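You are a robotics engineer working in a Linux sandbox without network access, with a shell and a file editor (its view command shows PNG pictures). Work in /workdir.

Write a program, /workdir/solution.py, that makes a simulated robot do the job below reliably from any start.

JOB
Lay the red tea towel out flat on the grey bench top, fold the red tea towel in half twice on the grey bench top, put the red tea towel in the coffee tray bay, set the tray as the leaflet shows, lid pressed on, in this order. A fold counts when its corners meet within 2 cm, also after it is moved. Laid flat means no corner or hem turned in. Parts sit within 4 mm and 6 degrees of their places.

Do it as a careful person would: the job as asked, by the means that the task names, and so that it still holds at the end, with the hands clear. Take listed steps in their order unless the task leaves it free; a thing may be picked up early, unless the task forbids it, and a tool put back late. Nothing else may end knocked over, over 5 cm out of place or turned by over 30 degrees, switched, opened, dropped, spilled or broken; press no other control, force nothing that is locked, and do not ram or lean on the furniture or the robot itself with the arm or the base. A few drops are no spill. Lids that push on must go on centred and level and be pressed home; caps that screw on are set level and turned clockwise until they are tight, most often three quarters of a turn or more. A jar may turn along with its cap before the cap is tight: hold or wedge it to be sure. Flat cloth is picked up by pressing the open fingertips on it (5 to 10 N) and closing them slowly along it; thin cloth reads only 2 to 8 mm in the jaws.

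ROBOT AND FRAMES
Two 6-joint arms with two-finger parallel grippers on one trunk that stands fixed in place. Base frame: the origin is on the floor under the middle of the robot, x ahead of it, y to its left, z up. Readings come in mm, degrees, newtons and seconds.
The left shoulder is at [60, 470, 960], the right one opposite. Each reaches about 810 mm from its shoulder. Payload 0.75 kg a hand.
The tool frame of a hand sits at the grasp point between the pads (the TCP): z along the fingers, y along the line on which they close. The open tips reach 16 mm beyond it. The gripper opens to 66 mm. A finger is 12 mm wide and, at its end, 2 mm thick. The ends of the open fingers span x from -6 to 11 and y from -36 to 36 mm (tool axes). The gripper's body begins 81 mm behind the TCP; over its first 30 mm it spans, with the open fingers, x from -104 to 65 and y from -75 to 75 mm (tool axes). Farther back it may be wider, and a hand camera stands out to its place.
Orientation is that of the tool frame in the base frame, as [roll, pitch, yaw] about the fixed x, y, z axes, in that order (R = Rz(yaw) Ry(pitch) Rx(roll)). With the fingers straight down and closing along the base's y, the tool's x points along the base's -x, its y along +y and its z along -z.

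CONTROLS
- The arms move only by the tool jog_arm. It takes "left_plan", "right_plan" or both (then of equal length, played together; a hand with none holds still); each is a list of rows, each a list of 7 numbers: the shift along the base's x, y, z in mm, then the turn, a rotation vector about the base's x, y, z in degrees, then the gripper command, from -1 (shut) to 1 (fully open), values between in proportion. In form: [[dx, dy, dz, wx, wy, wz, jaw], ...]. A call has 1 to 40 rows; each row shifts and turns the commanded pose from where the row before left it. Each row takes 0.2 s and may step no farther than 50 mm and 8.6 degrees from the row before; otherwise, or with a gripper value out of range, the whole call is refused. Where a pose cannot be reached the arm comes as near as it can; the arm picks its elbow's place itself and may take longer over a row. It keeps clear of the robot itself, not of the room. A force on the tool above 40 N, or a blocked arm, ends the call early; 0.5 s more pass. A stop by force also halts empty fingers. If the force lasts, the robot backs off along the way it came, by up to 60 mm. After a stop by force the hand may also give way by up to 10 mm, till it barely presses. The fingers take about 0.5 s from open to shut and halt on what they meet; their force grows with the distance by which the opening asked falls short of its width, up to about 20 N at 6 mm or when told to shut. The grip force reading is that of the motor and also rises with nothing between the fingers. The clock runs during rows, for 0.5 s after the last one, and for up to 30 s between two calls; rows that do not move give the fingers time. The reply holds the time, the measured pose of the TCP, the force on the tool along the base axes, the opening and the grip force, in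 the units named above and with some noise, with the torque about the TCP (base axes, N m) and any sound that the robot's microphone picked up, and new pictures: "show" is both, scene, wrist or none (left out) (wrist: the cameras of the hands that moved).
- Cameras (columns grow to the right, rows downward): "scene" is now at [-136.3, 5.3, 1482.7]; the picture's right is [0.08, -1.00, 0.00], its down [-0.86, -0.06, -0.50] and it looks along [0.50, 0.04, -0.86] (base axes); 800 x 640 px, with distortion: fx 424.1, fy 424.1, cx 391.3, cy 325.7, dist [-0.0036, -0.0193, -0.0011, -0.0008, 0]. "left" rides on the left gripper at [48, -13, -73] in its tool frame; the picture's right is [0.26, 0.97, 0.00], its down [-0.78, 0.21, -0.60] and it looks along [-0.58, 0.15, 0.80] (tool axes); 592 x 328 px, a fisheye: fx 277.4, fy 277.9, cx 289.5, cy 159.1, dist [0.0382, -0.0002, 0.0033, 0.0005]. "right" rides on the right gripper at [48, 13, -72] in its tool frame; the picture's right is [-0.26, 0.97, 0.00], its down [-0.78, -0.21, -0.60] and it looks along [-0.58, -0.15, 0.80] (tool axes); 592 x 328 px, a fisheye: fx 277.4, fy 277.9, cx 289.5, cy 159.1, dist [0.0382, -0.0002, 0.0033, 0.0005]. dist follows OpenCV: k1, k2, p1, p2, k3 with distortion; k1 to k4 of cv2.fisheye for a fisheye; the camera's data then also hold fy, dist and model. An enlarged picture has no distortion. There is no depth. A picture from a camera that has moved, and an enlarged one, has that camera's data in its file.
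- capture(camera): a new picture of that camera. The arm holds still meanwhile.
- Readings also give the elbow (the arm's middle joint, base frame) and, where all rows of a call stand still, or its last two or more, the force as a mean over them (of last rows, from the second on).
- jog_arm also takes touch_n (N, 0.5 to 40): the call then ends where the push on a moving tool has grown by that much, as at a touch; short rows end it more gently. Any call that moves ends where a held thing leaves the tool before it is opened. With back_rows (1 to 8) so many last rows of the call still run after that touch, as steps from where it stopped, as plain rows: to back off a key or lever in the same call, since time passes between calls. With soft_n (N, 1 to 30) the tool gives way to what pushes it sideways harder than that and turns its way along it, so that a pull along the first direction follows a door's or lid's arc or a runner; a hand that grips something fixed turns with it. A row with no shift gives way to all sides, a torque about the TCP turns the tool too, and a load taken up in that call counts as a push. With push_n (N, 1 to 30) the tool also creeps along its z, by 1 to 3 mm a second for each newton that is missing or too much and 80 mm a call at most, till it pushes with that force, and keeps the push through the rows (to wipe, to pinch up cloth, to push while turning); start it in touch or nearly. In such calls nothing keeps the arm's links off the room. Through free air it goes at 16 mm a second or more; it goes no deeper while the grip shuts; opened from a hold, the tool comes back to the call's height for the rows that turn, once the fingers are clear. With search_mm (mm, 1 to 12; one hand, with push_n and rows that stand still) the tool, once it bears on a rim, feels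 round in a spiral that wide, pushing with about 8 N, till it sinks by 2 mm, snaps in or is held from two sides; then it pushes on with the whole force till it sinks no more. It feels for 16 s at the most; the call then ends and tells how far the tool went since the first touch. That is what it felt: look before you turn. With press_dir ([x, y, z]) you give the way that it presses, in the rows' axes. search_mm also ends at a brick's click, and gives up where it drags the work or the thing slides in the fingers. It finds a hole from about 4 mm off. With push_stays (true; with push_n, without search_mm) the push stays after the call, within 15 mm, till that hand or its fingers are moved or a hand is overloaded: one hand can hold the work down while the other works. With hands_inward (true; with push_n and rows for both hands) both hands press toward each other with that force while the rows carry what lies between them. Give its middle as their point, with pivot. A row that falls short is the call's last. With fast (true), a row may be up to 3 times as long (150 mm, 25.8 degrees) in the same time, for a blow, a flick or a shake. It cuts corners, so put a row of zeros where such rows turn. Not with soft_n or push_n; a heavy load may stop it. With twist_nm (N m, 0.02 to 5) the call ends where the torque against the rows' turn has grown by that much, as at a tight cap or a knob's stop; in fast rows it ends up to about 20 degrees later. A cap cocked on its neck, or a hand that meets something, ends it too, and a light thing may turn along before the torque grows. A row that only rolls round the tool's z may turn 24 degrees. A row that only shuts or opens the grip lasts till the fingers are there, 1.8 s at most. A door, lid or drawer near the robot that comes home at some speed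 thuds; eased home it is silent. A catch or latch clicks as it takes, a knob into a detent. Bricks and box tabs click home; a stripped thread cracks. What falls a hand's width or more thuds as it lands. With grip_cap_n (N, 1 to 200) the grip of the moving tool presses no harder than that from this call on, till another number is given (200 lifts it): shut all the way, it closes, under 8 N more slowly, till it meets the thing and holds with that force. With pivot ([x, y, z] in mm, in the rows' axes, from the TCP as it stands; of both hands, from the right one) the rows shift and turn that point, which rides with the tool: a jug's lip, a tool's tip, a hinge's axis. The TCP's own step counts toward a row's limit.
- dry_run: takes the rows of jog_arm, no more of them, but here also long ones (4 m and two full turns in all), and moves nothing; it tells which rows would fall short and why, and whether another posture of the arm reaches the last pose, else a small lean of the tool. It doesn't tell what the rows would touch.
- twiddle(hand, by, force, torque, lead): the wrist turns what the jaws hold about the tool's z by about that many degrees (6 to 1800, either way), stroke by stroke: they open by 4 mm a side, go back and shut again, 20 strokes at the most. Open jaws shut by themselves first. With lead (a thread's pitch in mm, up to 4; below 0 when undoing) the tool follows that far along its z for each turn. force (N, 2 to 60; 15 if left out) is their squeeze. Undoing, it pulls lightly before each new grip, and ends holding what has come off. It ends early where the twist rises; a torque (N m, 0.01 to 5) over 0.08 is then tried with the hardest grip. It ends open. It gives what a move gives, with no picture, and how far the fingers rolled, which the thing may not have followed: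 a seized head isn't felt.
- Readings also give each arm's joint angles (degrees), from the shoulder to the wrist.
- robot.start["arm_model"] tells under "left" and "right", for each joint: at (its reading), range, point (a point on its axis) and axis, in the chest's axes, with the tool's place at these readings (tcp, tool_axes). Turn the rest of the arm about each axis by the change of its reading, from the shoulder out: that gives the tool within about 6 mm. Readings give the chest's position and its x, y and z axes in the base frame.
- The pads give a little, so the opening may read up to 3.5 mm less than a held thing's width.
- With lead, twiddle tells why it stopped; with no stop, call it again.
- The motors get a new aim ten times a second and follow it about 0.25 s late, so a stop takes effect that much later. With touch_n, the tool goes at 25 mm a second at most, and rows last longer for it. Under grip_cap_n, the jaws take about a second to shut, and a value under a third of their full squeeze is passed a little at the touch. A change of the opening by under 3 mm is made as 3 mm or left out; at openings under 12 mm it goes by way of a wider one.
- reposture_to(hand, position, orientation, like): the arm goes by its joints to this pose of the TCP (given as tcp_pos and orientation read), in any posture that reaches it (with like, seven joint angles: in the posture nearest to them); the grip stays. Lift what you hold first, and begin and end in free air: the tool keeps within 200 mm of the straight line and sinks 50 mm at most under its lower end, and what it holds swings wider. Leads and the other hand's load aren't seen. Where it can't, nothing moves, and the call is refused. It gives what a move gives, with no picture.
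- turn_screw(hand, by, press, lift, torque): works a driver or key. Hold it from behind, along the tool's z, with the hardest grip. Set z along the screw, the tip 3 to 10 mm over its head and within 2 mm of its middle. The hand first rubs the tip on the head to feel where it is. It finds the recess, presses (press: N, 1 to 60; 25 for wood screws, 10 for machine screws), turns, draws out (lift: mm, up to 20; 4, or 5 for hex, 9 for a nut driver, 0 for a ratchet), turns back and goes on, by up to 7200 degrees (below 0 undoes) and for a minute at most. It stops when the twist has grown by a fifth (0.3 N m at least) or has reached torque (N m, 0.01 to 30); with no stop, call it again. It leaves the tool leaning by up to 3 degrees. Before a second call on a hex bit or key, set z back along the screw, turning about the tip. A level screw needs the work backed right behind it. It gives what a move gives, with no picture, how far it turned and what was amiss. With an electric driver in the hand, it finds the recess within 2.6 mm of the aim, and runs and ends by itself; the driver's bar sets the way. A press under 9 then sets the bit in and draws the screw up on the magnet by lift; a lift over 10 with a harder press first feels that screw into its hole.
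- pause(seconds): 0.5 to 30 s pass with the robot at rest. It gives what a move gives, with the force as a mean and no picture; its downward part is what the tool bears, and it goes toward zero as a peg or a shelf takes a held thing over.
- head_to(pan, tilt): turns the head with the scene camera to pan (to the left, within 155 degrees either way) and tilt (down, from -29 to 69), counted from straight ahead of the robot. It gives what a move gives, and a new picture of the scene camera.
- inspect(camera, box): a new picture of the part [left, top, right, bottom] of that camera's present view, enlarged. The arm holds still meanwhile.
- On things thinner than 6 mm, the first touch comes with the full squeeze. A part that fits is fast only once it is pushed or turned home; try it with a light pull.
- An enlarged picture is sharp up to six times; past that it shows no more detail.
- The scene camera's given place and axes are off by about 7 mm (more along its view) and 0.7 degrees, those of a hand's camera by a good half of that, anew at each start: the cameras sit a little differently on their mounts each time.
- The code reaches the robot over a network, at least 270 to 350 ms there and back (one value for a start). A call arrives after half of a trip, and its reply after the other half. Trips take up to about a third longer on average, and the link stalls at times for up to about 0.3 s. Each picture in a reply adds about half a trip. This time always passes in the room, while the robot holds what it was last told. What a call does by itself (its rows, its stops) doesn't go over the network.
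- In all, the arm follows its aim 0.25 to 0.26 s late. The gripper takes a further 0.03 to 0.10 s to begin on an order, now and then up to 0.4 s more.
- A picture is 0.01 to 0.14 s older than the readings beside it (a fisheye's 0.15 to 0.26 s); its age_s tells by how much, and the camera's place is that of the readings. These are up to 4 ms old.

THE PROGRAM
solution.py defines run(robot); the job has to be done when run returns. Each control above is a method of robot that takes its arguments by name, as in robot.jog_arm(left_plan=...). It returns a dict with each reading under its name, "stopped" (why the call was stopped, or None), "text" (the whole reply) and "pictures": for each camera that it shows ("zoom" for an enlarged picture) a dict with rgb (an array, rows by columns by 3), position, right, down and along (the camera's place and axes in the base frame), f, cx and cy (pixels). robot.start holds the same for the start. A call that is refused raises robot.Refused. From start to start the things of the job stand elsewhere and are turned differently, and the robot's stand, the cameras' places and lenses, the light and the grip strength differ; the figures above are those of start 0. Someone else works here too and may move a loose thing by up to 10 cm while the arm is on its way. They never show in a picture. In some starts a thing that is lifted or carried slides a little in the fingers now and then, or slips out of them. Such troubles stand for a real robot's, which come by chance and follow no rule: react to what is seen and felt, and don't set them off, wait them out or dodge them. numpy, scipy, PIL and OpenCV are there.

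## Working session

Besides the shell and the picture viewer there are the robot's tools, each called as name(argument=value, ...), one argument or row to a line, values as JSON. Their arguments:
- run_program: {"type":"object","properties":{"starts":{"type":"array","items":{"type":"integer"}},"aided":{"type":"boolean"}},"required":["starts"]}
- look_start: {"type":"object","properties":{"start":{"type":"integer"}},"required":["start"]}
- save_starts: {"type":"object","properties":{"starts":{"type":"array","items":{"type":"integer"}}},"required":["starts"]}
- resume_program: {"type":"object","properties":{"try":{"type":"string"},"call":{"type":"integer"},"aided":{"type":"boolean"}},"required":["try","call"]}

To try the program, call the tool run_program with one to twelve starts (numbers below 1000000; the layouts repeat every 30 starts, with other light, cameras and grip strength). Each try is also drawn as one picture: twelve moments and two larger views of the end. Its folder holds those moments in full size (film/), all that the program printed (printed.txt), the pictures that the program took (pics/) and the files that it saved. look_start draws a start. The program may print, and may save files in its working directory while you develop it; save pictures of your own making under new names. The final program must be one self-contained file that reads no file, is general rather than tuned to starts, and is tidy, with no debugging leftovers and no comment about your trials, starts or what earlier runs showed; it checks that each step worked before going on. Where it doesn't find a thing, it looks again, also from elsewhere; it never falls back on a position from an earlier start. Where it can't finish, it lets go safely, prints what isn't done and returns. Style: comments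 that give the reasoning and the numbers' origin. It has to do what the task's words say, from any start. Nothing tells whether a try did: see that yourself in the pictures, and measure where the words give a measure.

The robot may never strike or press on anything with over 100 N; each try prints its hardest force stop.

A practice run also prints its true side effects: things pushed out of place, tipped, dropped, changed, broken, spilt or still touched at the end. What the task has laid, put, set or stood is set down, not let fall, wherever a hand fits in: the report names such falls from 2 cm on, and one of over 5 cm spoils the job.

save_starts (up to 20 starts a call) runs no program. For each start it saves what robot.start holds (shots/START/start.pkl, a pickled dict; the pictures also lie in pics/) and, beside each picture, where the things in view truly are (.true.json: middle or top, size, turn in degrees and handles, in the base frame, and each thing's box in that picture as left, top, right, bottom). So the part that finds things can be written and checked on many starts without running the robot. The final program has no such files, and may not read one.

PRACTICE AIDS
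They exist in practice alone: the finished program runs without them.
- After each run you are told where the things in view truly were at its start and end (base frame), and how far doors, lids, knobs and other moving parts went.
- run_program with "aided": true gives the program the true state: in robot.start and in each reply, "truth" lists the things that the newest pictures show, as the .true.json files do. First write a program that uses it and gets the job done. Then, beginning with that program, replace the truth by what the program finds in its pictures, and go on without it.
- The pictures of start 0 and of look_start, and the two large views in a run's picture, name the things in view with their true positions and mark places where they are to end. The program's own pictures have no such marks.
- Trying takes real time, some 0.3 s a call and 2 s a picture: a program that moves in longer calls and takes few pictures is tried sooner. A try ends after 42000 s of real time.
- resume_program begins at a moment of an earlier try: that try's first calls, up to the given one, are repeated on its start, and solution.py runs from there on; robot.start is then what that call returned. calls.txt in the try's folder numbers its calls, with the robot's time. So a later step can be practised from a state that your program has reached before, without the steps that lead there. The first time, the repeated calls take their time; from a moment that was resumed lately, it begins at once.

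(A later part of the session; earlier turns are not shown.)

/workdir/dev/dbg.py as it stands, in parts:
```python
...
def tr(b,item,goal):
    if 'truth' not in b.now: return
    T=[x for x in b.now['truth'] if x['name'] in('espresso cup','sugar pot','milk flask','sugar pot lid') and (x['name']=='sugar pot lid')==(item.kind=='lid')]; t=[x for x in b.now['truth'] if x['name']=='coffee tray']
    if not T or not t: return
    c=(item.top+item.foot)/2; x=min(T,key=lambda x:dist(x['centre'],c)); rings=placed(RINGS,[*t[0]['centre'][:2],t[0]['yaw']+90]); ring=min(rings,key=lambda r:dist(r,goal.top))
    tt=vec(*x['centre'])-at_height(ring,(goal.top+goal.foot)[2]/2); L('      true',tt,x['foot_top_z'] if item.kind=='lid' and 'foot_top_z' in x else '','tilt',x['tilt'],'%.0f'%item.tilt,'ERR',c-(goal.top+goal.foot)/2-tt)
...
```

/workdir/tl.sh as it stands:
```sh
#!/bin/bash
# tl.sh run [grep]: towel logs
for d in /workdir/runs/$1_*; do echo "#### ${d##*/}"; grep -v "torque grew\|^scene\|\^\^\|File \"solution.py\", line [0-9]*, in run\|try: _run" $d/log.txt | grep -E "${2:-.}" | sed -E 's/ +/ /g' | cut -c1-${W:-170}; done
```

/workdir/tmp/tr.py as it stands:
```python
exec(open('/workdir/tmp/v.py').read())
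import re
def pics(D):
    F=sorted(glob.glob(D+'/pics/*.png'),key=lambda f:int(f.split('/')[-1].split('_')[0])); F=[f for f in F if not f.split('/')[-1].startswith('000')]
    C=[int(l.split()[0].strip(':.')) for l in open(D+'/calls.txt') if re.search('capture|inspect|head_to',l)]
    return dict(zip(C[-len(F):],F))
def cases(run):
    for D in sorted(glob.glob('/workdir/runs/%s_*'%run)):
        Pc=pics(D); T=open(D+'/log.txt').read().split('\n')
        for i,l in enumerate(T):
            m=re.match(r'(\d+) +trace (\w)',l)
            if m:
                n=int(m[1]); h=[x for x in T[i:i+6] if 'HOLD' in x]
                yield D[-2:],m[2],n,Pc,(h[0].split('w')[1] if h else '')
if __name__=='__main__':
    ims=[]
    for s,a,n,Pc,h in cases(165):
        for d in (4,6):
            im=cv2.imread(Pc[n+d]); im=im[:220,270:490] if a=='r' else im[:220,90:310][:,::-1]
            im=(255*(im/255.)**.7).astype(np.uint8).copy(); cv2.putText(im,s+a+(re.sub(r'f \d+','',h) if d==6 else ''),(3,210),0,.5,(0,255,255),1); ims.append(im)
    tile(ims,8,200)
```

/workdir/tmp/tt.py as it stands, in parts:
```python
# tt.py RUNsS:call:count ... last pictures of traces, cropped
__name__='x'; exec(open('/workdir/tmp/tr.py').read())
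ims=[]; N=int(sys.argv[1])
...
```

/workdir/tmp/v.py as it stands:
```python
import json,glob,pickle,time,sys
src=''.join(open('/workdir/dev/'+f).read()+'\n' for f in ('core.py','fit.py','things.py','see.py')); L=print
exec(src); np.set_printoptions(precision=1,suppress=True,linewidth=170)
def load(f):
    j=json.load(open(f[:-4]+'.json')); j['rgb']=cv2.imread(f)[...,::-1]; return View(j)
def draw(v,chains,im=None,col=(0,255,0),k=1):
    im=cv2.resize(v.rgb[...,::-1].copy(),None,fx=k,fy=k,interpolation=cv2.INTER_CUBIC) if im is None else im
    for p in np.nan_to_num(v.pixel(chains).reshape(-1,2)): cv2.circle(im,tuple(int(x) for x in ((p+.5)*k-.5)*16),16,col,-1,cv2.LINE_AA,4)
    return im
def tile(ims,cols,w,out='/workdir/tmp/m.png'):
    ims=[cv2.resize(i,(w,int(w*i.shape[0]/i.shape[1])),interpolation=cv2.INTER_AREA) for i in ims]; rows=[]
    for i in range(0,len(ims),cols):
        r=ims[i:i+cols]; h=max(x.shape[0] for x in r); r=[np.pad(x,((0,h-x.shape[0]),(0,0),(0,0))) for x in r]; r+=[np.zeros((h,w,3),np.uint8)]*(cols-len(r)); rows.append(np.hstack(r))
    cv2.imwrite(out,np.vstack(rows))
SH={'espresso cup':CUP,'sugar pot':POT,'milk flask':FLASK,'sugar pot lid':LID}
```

View /workdir/tmp/m.png

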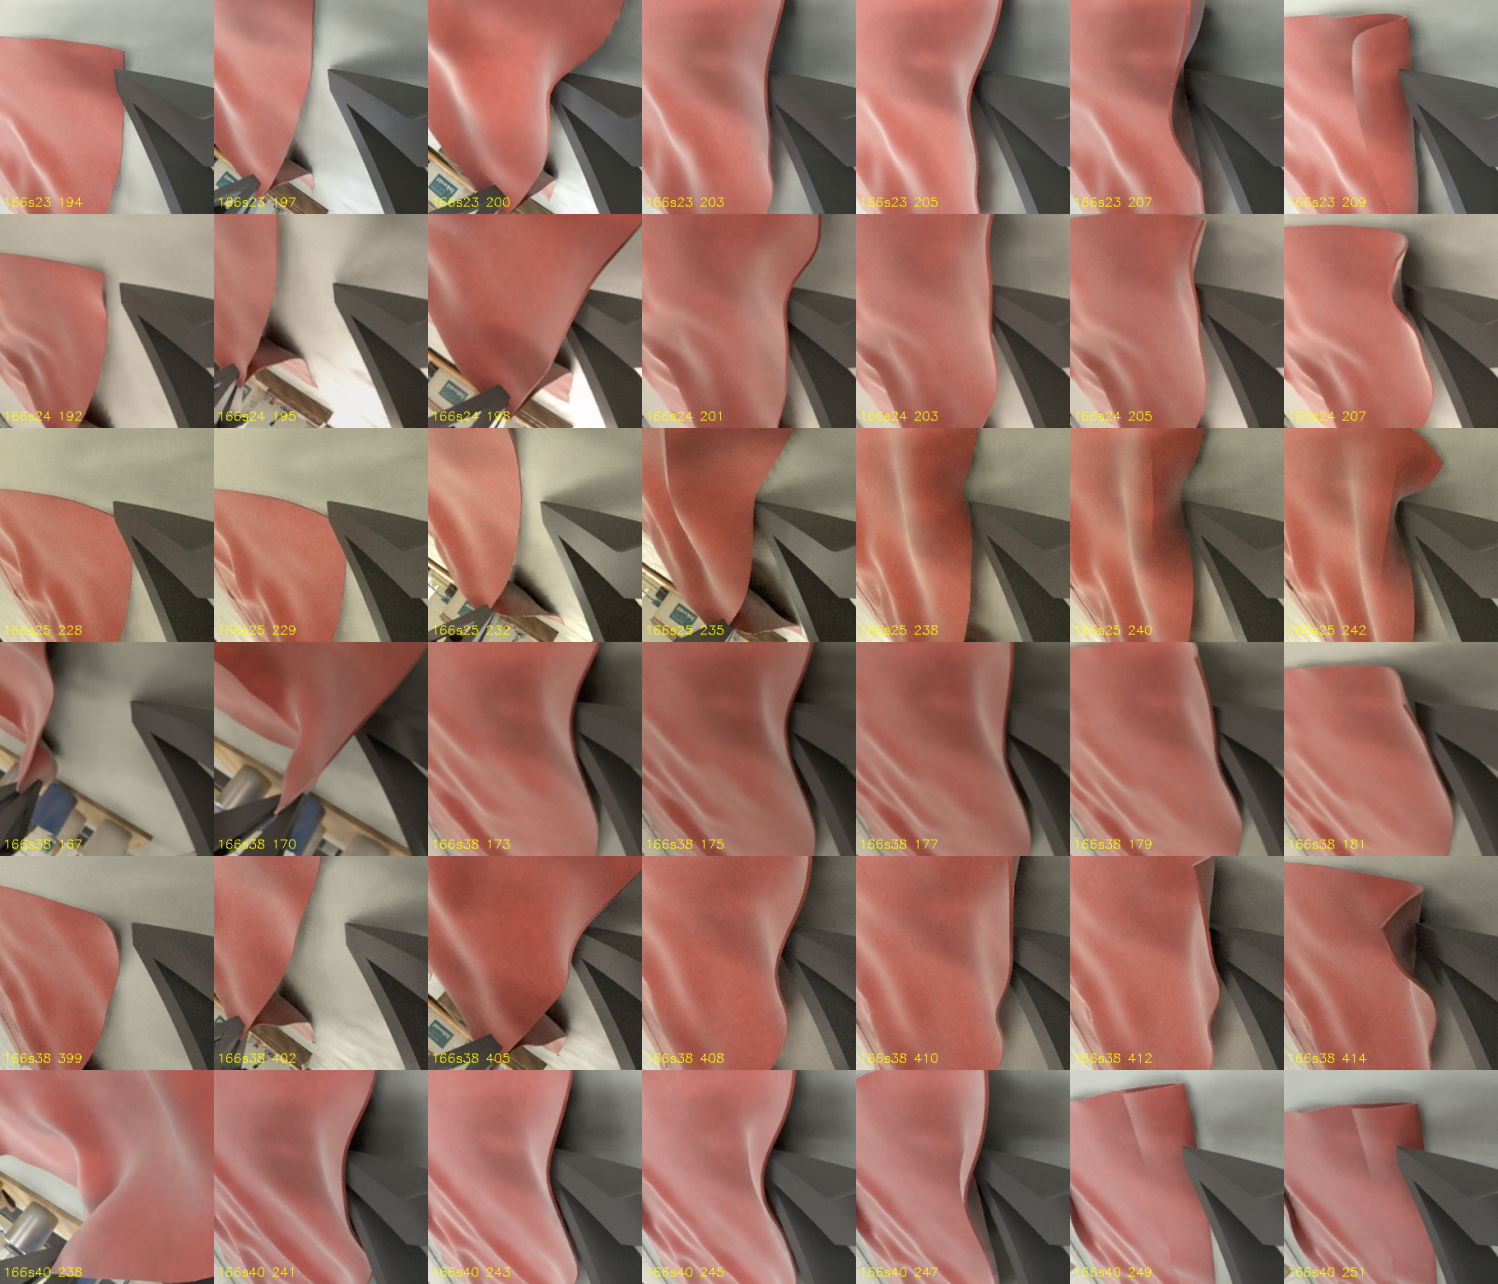

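```bash
cd /workdir; W=125 ./tl.sh 166 "trace|SHEET|HOLD . a[1-9]|FOLD1|\| [lr] s6" | sed -E 's/floor [0-9]+ //; s/ top [0-9]+//; s/ f [0-9]+//; s/\[[^]]*\] entry//' | awk '/####/{p=($2 ~ /start(26|27|28|30|31|41)/)} p'
```

```text
#### 166_start26
 HOLD l a22 d26 w 1.8 (25 -9 -3)
138 SHEET t=275 508,148,3 581,-221,1 449,-134,1 293,93,2 open 0.72
 HOLD r a22 d26 w 2.0 (23 -15 -1)
246 SHEET t=497 363,189,26 289,-179,1 583,-208,1 555,163,37 open 0.90
292 trace r  121 off -2 end 23 37: 40,17 40,17 40,18 25,10 26,0
312 trace r  118 off -6 end 23 38: 40,14 40,5 40,13 27,1
332 trace r  116 off -5 end 23 27: 40,20 40,13 40,19 20,22
355 trace l  302 off 19 end 14 42: 40,20 40,17 40,17 34,11 24,15
 HOLD l a18 d15 w 1.7 (8 -1 18)
 HOLD r a13 d22 w 1.6 (11 -3 12)
374 SHEET t=731 580,171,1 582,-217,1 286,-216,1 287,178,1 open 0.98
414 trace r  145 off -2 end 36 22: 40,20 40,21 25,24
437 trace l  300 off 8 end 10 33: 40,17 40,20 40,19 40,17 19,22
 HOLD l a11 d22 w 2.0 (9 -2 29)
 HOLD r a28 d24 w 2.2 (15 1 24)
451 | l s62 z62 B162 | r s62 z60 B167 T [482. 481. 407. 409.] [ 1. 1. 78. 91.]
469 FOLD1 t=907 484,181,1 482,-212,1 480,-211,3 487,178,2 open 0.50 GAP 3.0 4.0
 HOLD l a14 d27 w 2.0
 HOLD r a17 d19 w 2.6 (-5 1 25) (-2 3 26)
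 HOLD l a12 d29 w 3.4
#### 166_start27
 HOLD r a22 d26 w 1.4 (15 3 13)
168 SHEET t=303 611,212,5 554,-152,16 335,-83,1 451,161,1 open 0.54
 HOLD r a22 d26 w 2.1 (17 3 -8)
340 SHEET t=629 336,-197,1 335,178,1 544,201,12 564,-181,3 open 0.87
380 trace r  119 off 11 end 49 28: 40,27 25,23
401 trace l  295 off 14 end 23 23: 40,28 40,20 40,17 20,22
 HOLD l a14 d22 w 1.8 (7 -1 17)
 HOLD r a31 d23 w 1.8 (30 3 15)
420 SHEET t=791 584,-173,1 582,216,9 288,221,1 290,-169,1 open 1.00
462 trace r  119 off 6 end 36 23: 40,25 40,22 28,4
480 trace r  126 off 7 end 36 30: 40,24 40,17 20,17
505 trace l  289 off 27 end -3 53: 40,6 40,8 40,14 40,9 40,25 19,21
 HOLD l a17 d21 w 1.8 (16 -3 32)
 HOLD r a29 d17 w 1.8 (15 -1 28)
519 | l s63 z60 B151 | r s63 z63 B172 T [474. 488. 424. 396.] [ 1. 9. 87. 82.]
521 | r s60 z60 B172 T [474. 488. 424. 399.] [ 1. 9. 87. 80.]
541 FOLD1 t=994 481,-159,1 489,233,3 493,235,6 479,-151,16 open 0.52 GAP 5.0 17.0
 HOLD l a14 d27 w 2.8
 HOLD r a17 d19 w 1.8 (2 -3 23) (18 7 -6)
#### 166_start28
 HOLD l a22 d26 w 1.9 (9 -2 8)
126 SHEET t=248 292,214,1 310,-177,3 599,-167,18 589,219,1 open 0.99
166 trace r  98 off -25 end 43 13: 40,0 31,0 28,0
184 trace r  91 off -6 end 36 32: 40,0 40,12 25,16
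205 trace l  318 off 22 end 30 31: 40,22 40,20 31,16 21,17
 HOLD l a30 d17 w 1.6 (10 -4 27)
 HOLD r a30 d16 w 0.9 (15 2 10)
219 | l s62 z60 B166 | r s61 z63 B167 T [416. 408. 487. 497.] [78. 70. 1. 1.]
239 FOLD1 t=448 484,216,5 482,-170,6 493,-168,2 490,221,1 open 0.52 GAP 9.0 12.0
 HOLD l a14 d27 w 1.9
 HOLD r a17 d19 w 2.8 (5 -1 26) (-3 -5 29)
 HOLD l a12 d29 w 0.0
 HOLD l a12 d31 w 0.0
 HOLD l a12 d33 w 0.0
 HOLD l a12 d35 w 0.0
 HOLD l a12 d37 w 0.0
#### 166_start30
 HOLD r a22 d26 w 2.1 (0 -8 -10)
146 SHEET t=274 424,223,1 301,-43,1 594,-83,1 639,292,1 open 0.86
 HOLD r a22 d26 w 1.8 (0 2 20)
285 SHEET t=532 309,-80,1 329,314,2 616,304,10 604,-77,1 open 0.99
325 trace r  91 off -3 end 36 30: 40,18 40,10 27,25
348 trace l  317 off 17 end 13 33: 40,22 40,22 40,18 35,0 25,0
368 trace l  331 off 35 end 29 33: 40,17 40,21 32,21 28,25
 HOLD l a17 d25 w 1.8 (-12 3 30)
 HOLD r a24 d25 w 1.8 (14 1 39)
382 | l s62 z61 B142 | r s62 z63 B148 T [400. 410. 474. 472.] [90. 84. 7. 1.]
396 FOLD1 t=727 420,-73,8 428,320,6 477,318,2 472,-67,1 open 0.45 GAP 49.0 53.0
#### 166_start31
 HOLD l a22 d26 w 1.7 (36 0 -14)
142 SHEET t=278 578,217,3 533,-144,11 518,-145,1 304,118,1 open 0.70
 HOLD r a22 d26 w 2.0 (34 -3 -10)
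250 SHEET t=501 348,191,1 347,-201,1 584,-212,28 549,98,2 open 0.89
291 trace r  109 off 1 end 23 33: 40,15 40,16 40,21 23,21
316 trace l  301 off 19 end 5 53: 40,17 40,15 40,17 40,14 30,0 25,15
 HOLD l a22 d15 w 1.7 (-0 0 4)
 HOLD r a18 d21 w 1.7 (13 -2 15)
335 SHEET t=669 589,185,11 589,-196,11 299,-209,1 299,184,1 open 0.98
385 trace r  115 off -13 end 37 15: 40,18 40,20 40,15 18,27 19,29 25,14 24,13 23,21
404 trace l  306 off 25 end 36 28: 40,19 40,23 27,19
 HOLD l a28 d19 w 1.7 (20 3 32)
 HOLD r a16 d21 w 1.7 (26 3 31)
418 | l s61 z63 B149 | r s62 z62 B149 T [492. 494. 424. 426.] [ 7. 11. 84. 89.]
432 FOLD1 t=842 498,194,7 495,-194,2 497,-210,2 534,171,1 open 0.53 GAP 16.0 43.0
#### 166_start41
 HOLD r a22 d26 w 0.0 (6 -12 -22)
 HOLD r a22 d28 w 0.0 (11 -3 -26)
 HOLD r a22 d30 w 0.0 (9 -12 -29)
 HOLD r a22 d32 w 0.0 (2 -10 -15)
 HOLD l a22 d26 w 2.4 (31 -4 -11)
219 SHEET t=419 582,260,3 623,-122,10 329,-163,1 288,233,1 open 1.00
261 trace r  75 off -16 end 31 17: 40,13 31,18 27,19
282 trace l  310 off 26 end 30 30: 40,20 40,18 31,22 24,23
 HOLD l a23 d23 w 1.6 (16 4 34)
 HOLD r a29 d19 w 1.9 (30 -3 26)
296 | l s63 z61 B161 | r s61 z64 B146 T [476. 480. 406. 409.] [ 3. 9. 85. 89.]
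312 FOLD1 t=588 481,263,1 479,-121,1 498,-126,3 498,264,1 open 0.52 GAP 17.0 20.0
 HOLD l a14 d27 w 1.6
 HOLD r a17 d19 w 1.6 (-8 -31 -40) (-8 3 40)
 HOLD l a12 d29 w 0.0 (18 2 -26)
 HOLD l a12 d31 w 0.0 (24 -1 -23)
 HOLD l a12 d33 w 0.0 (20 0 -13)
 HOLD l a12 d35 w 0.0 (27 4 -26)
 HOLD l a12 d37 w 0.0 (22 -4 -13)
```

```bash
cd /workdir; cat > tmp/sh.py <<'E'
__name__='x'; exec(open('/workdir/tmp/tr.py').read())
ims=[]
for a in sys.argv[1:]:
    d,n=a.split(':'); Pc=pics('/workdir/runs/'+d.replace('s','_start'))
    for c in [c for c in Pc if c<=int(n) and 'zoom' in Pc[c]][-3:]:
        im=cv2.imread(Pc[c]); cv2.putText(im,d+' %d'%c,(3,40),0,1.5,(0,255,255),3); ims.append(im)
tile(ims,6,266)
E
python3 tmp/sh.py 166s26:138 166s27:168 166s30:146 166s31:142 166s25:117 166s25:200 166s29:149 166s29:318 166s38:352 166s27:340 166s40:180 166s40:294
```

```text
(no output)
```

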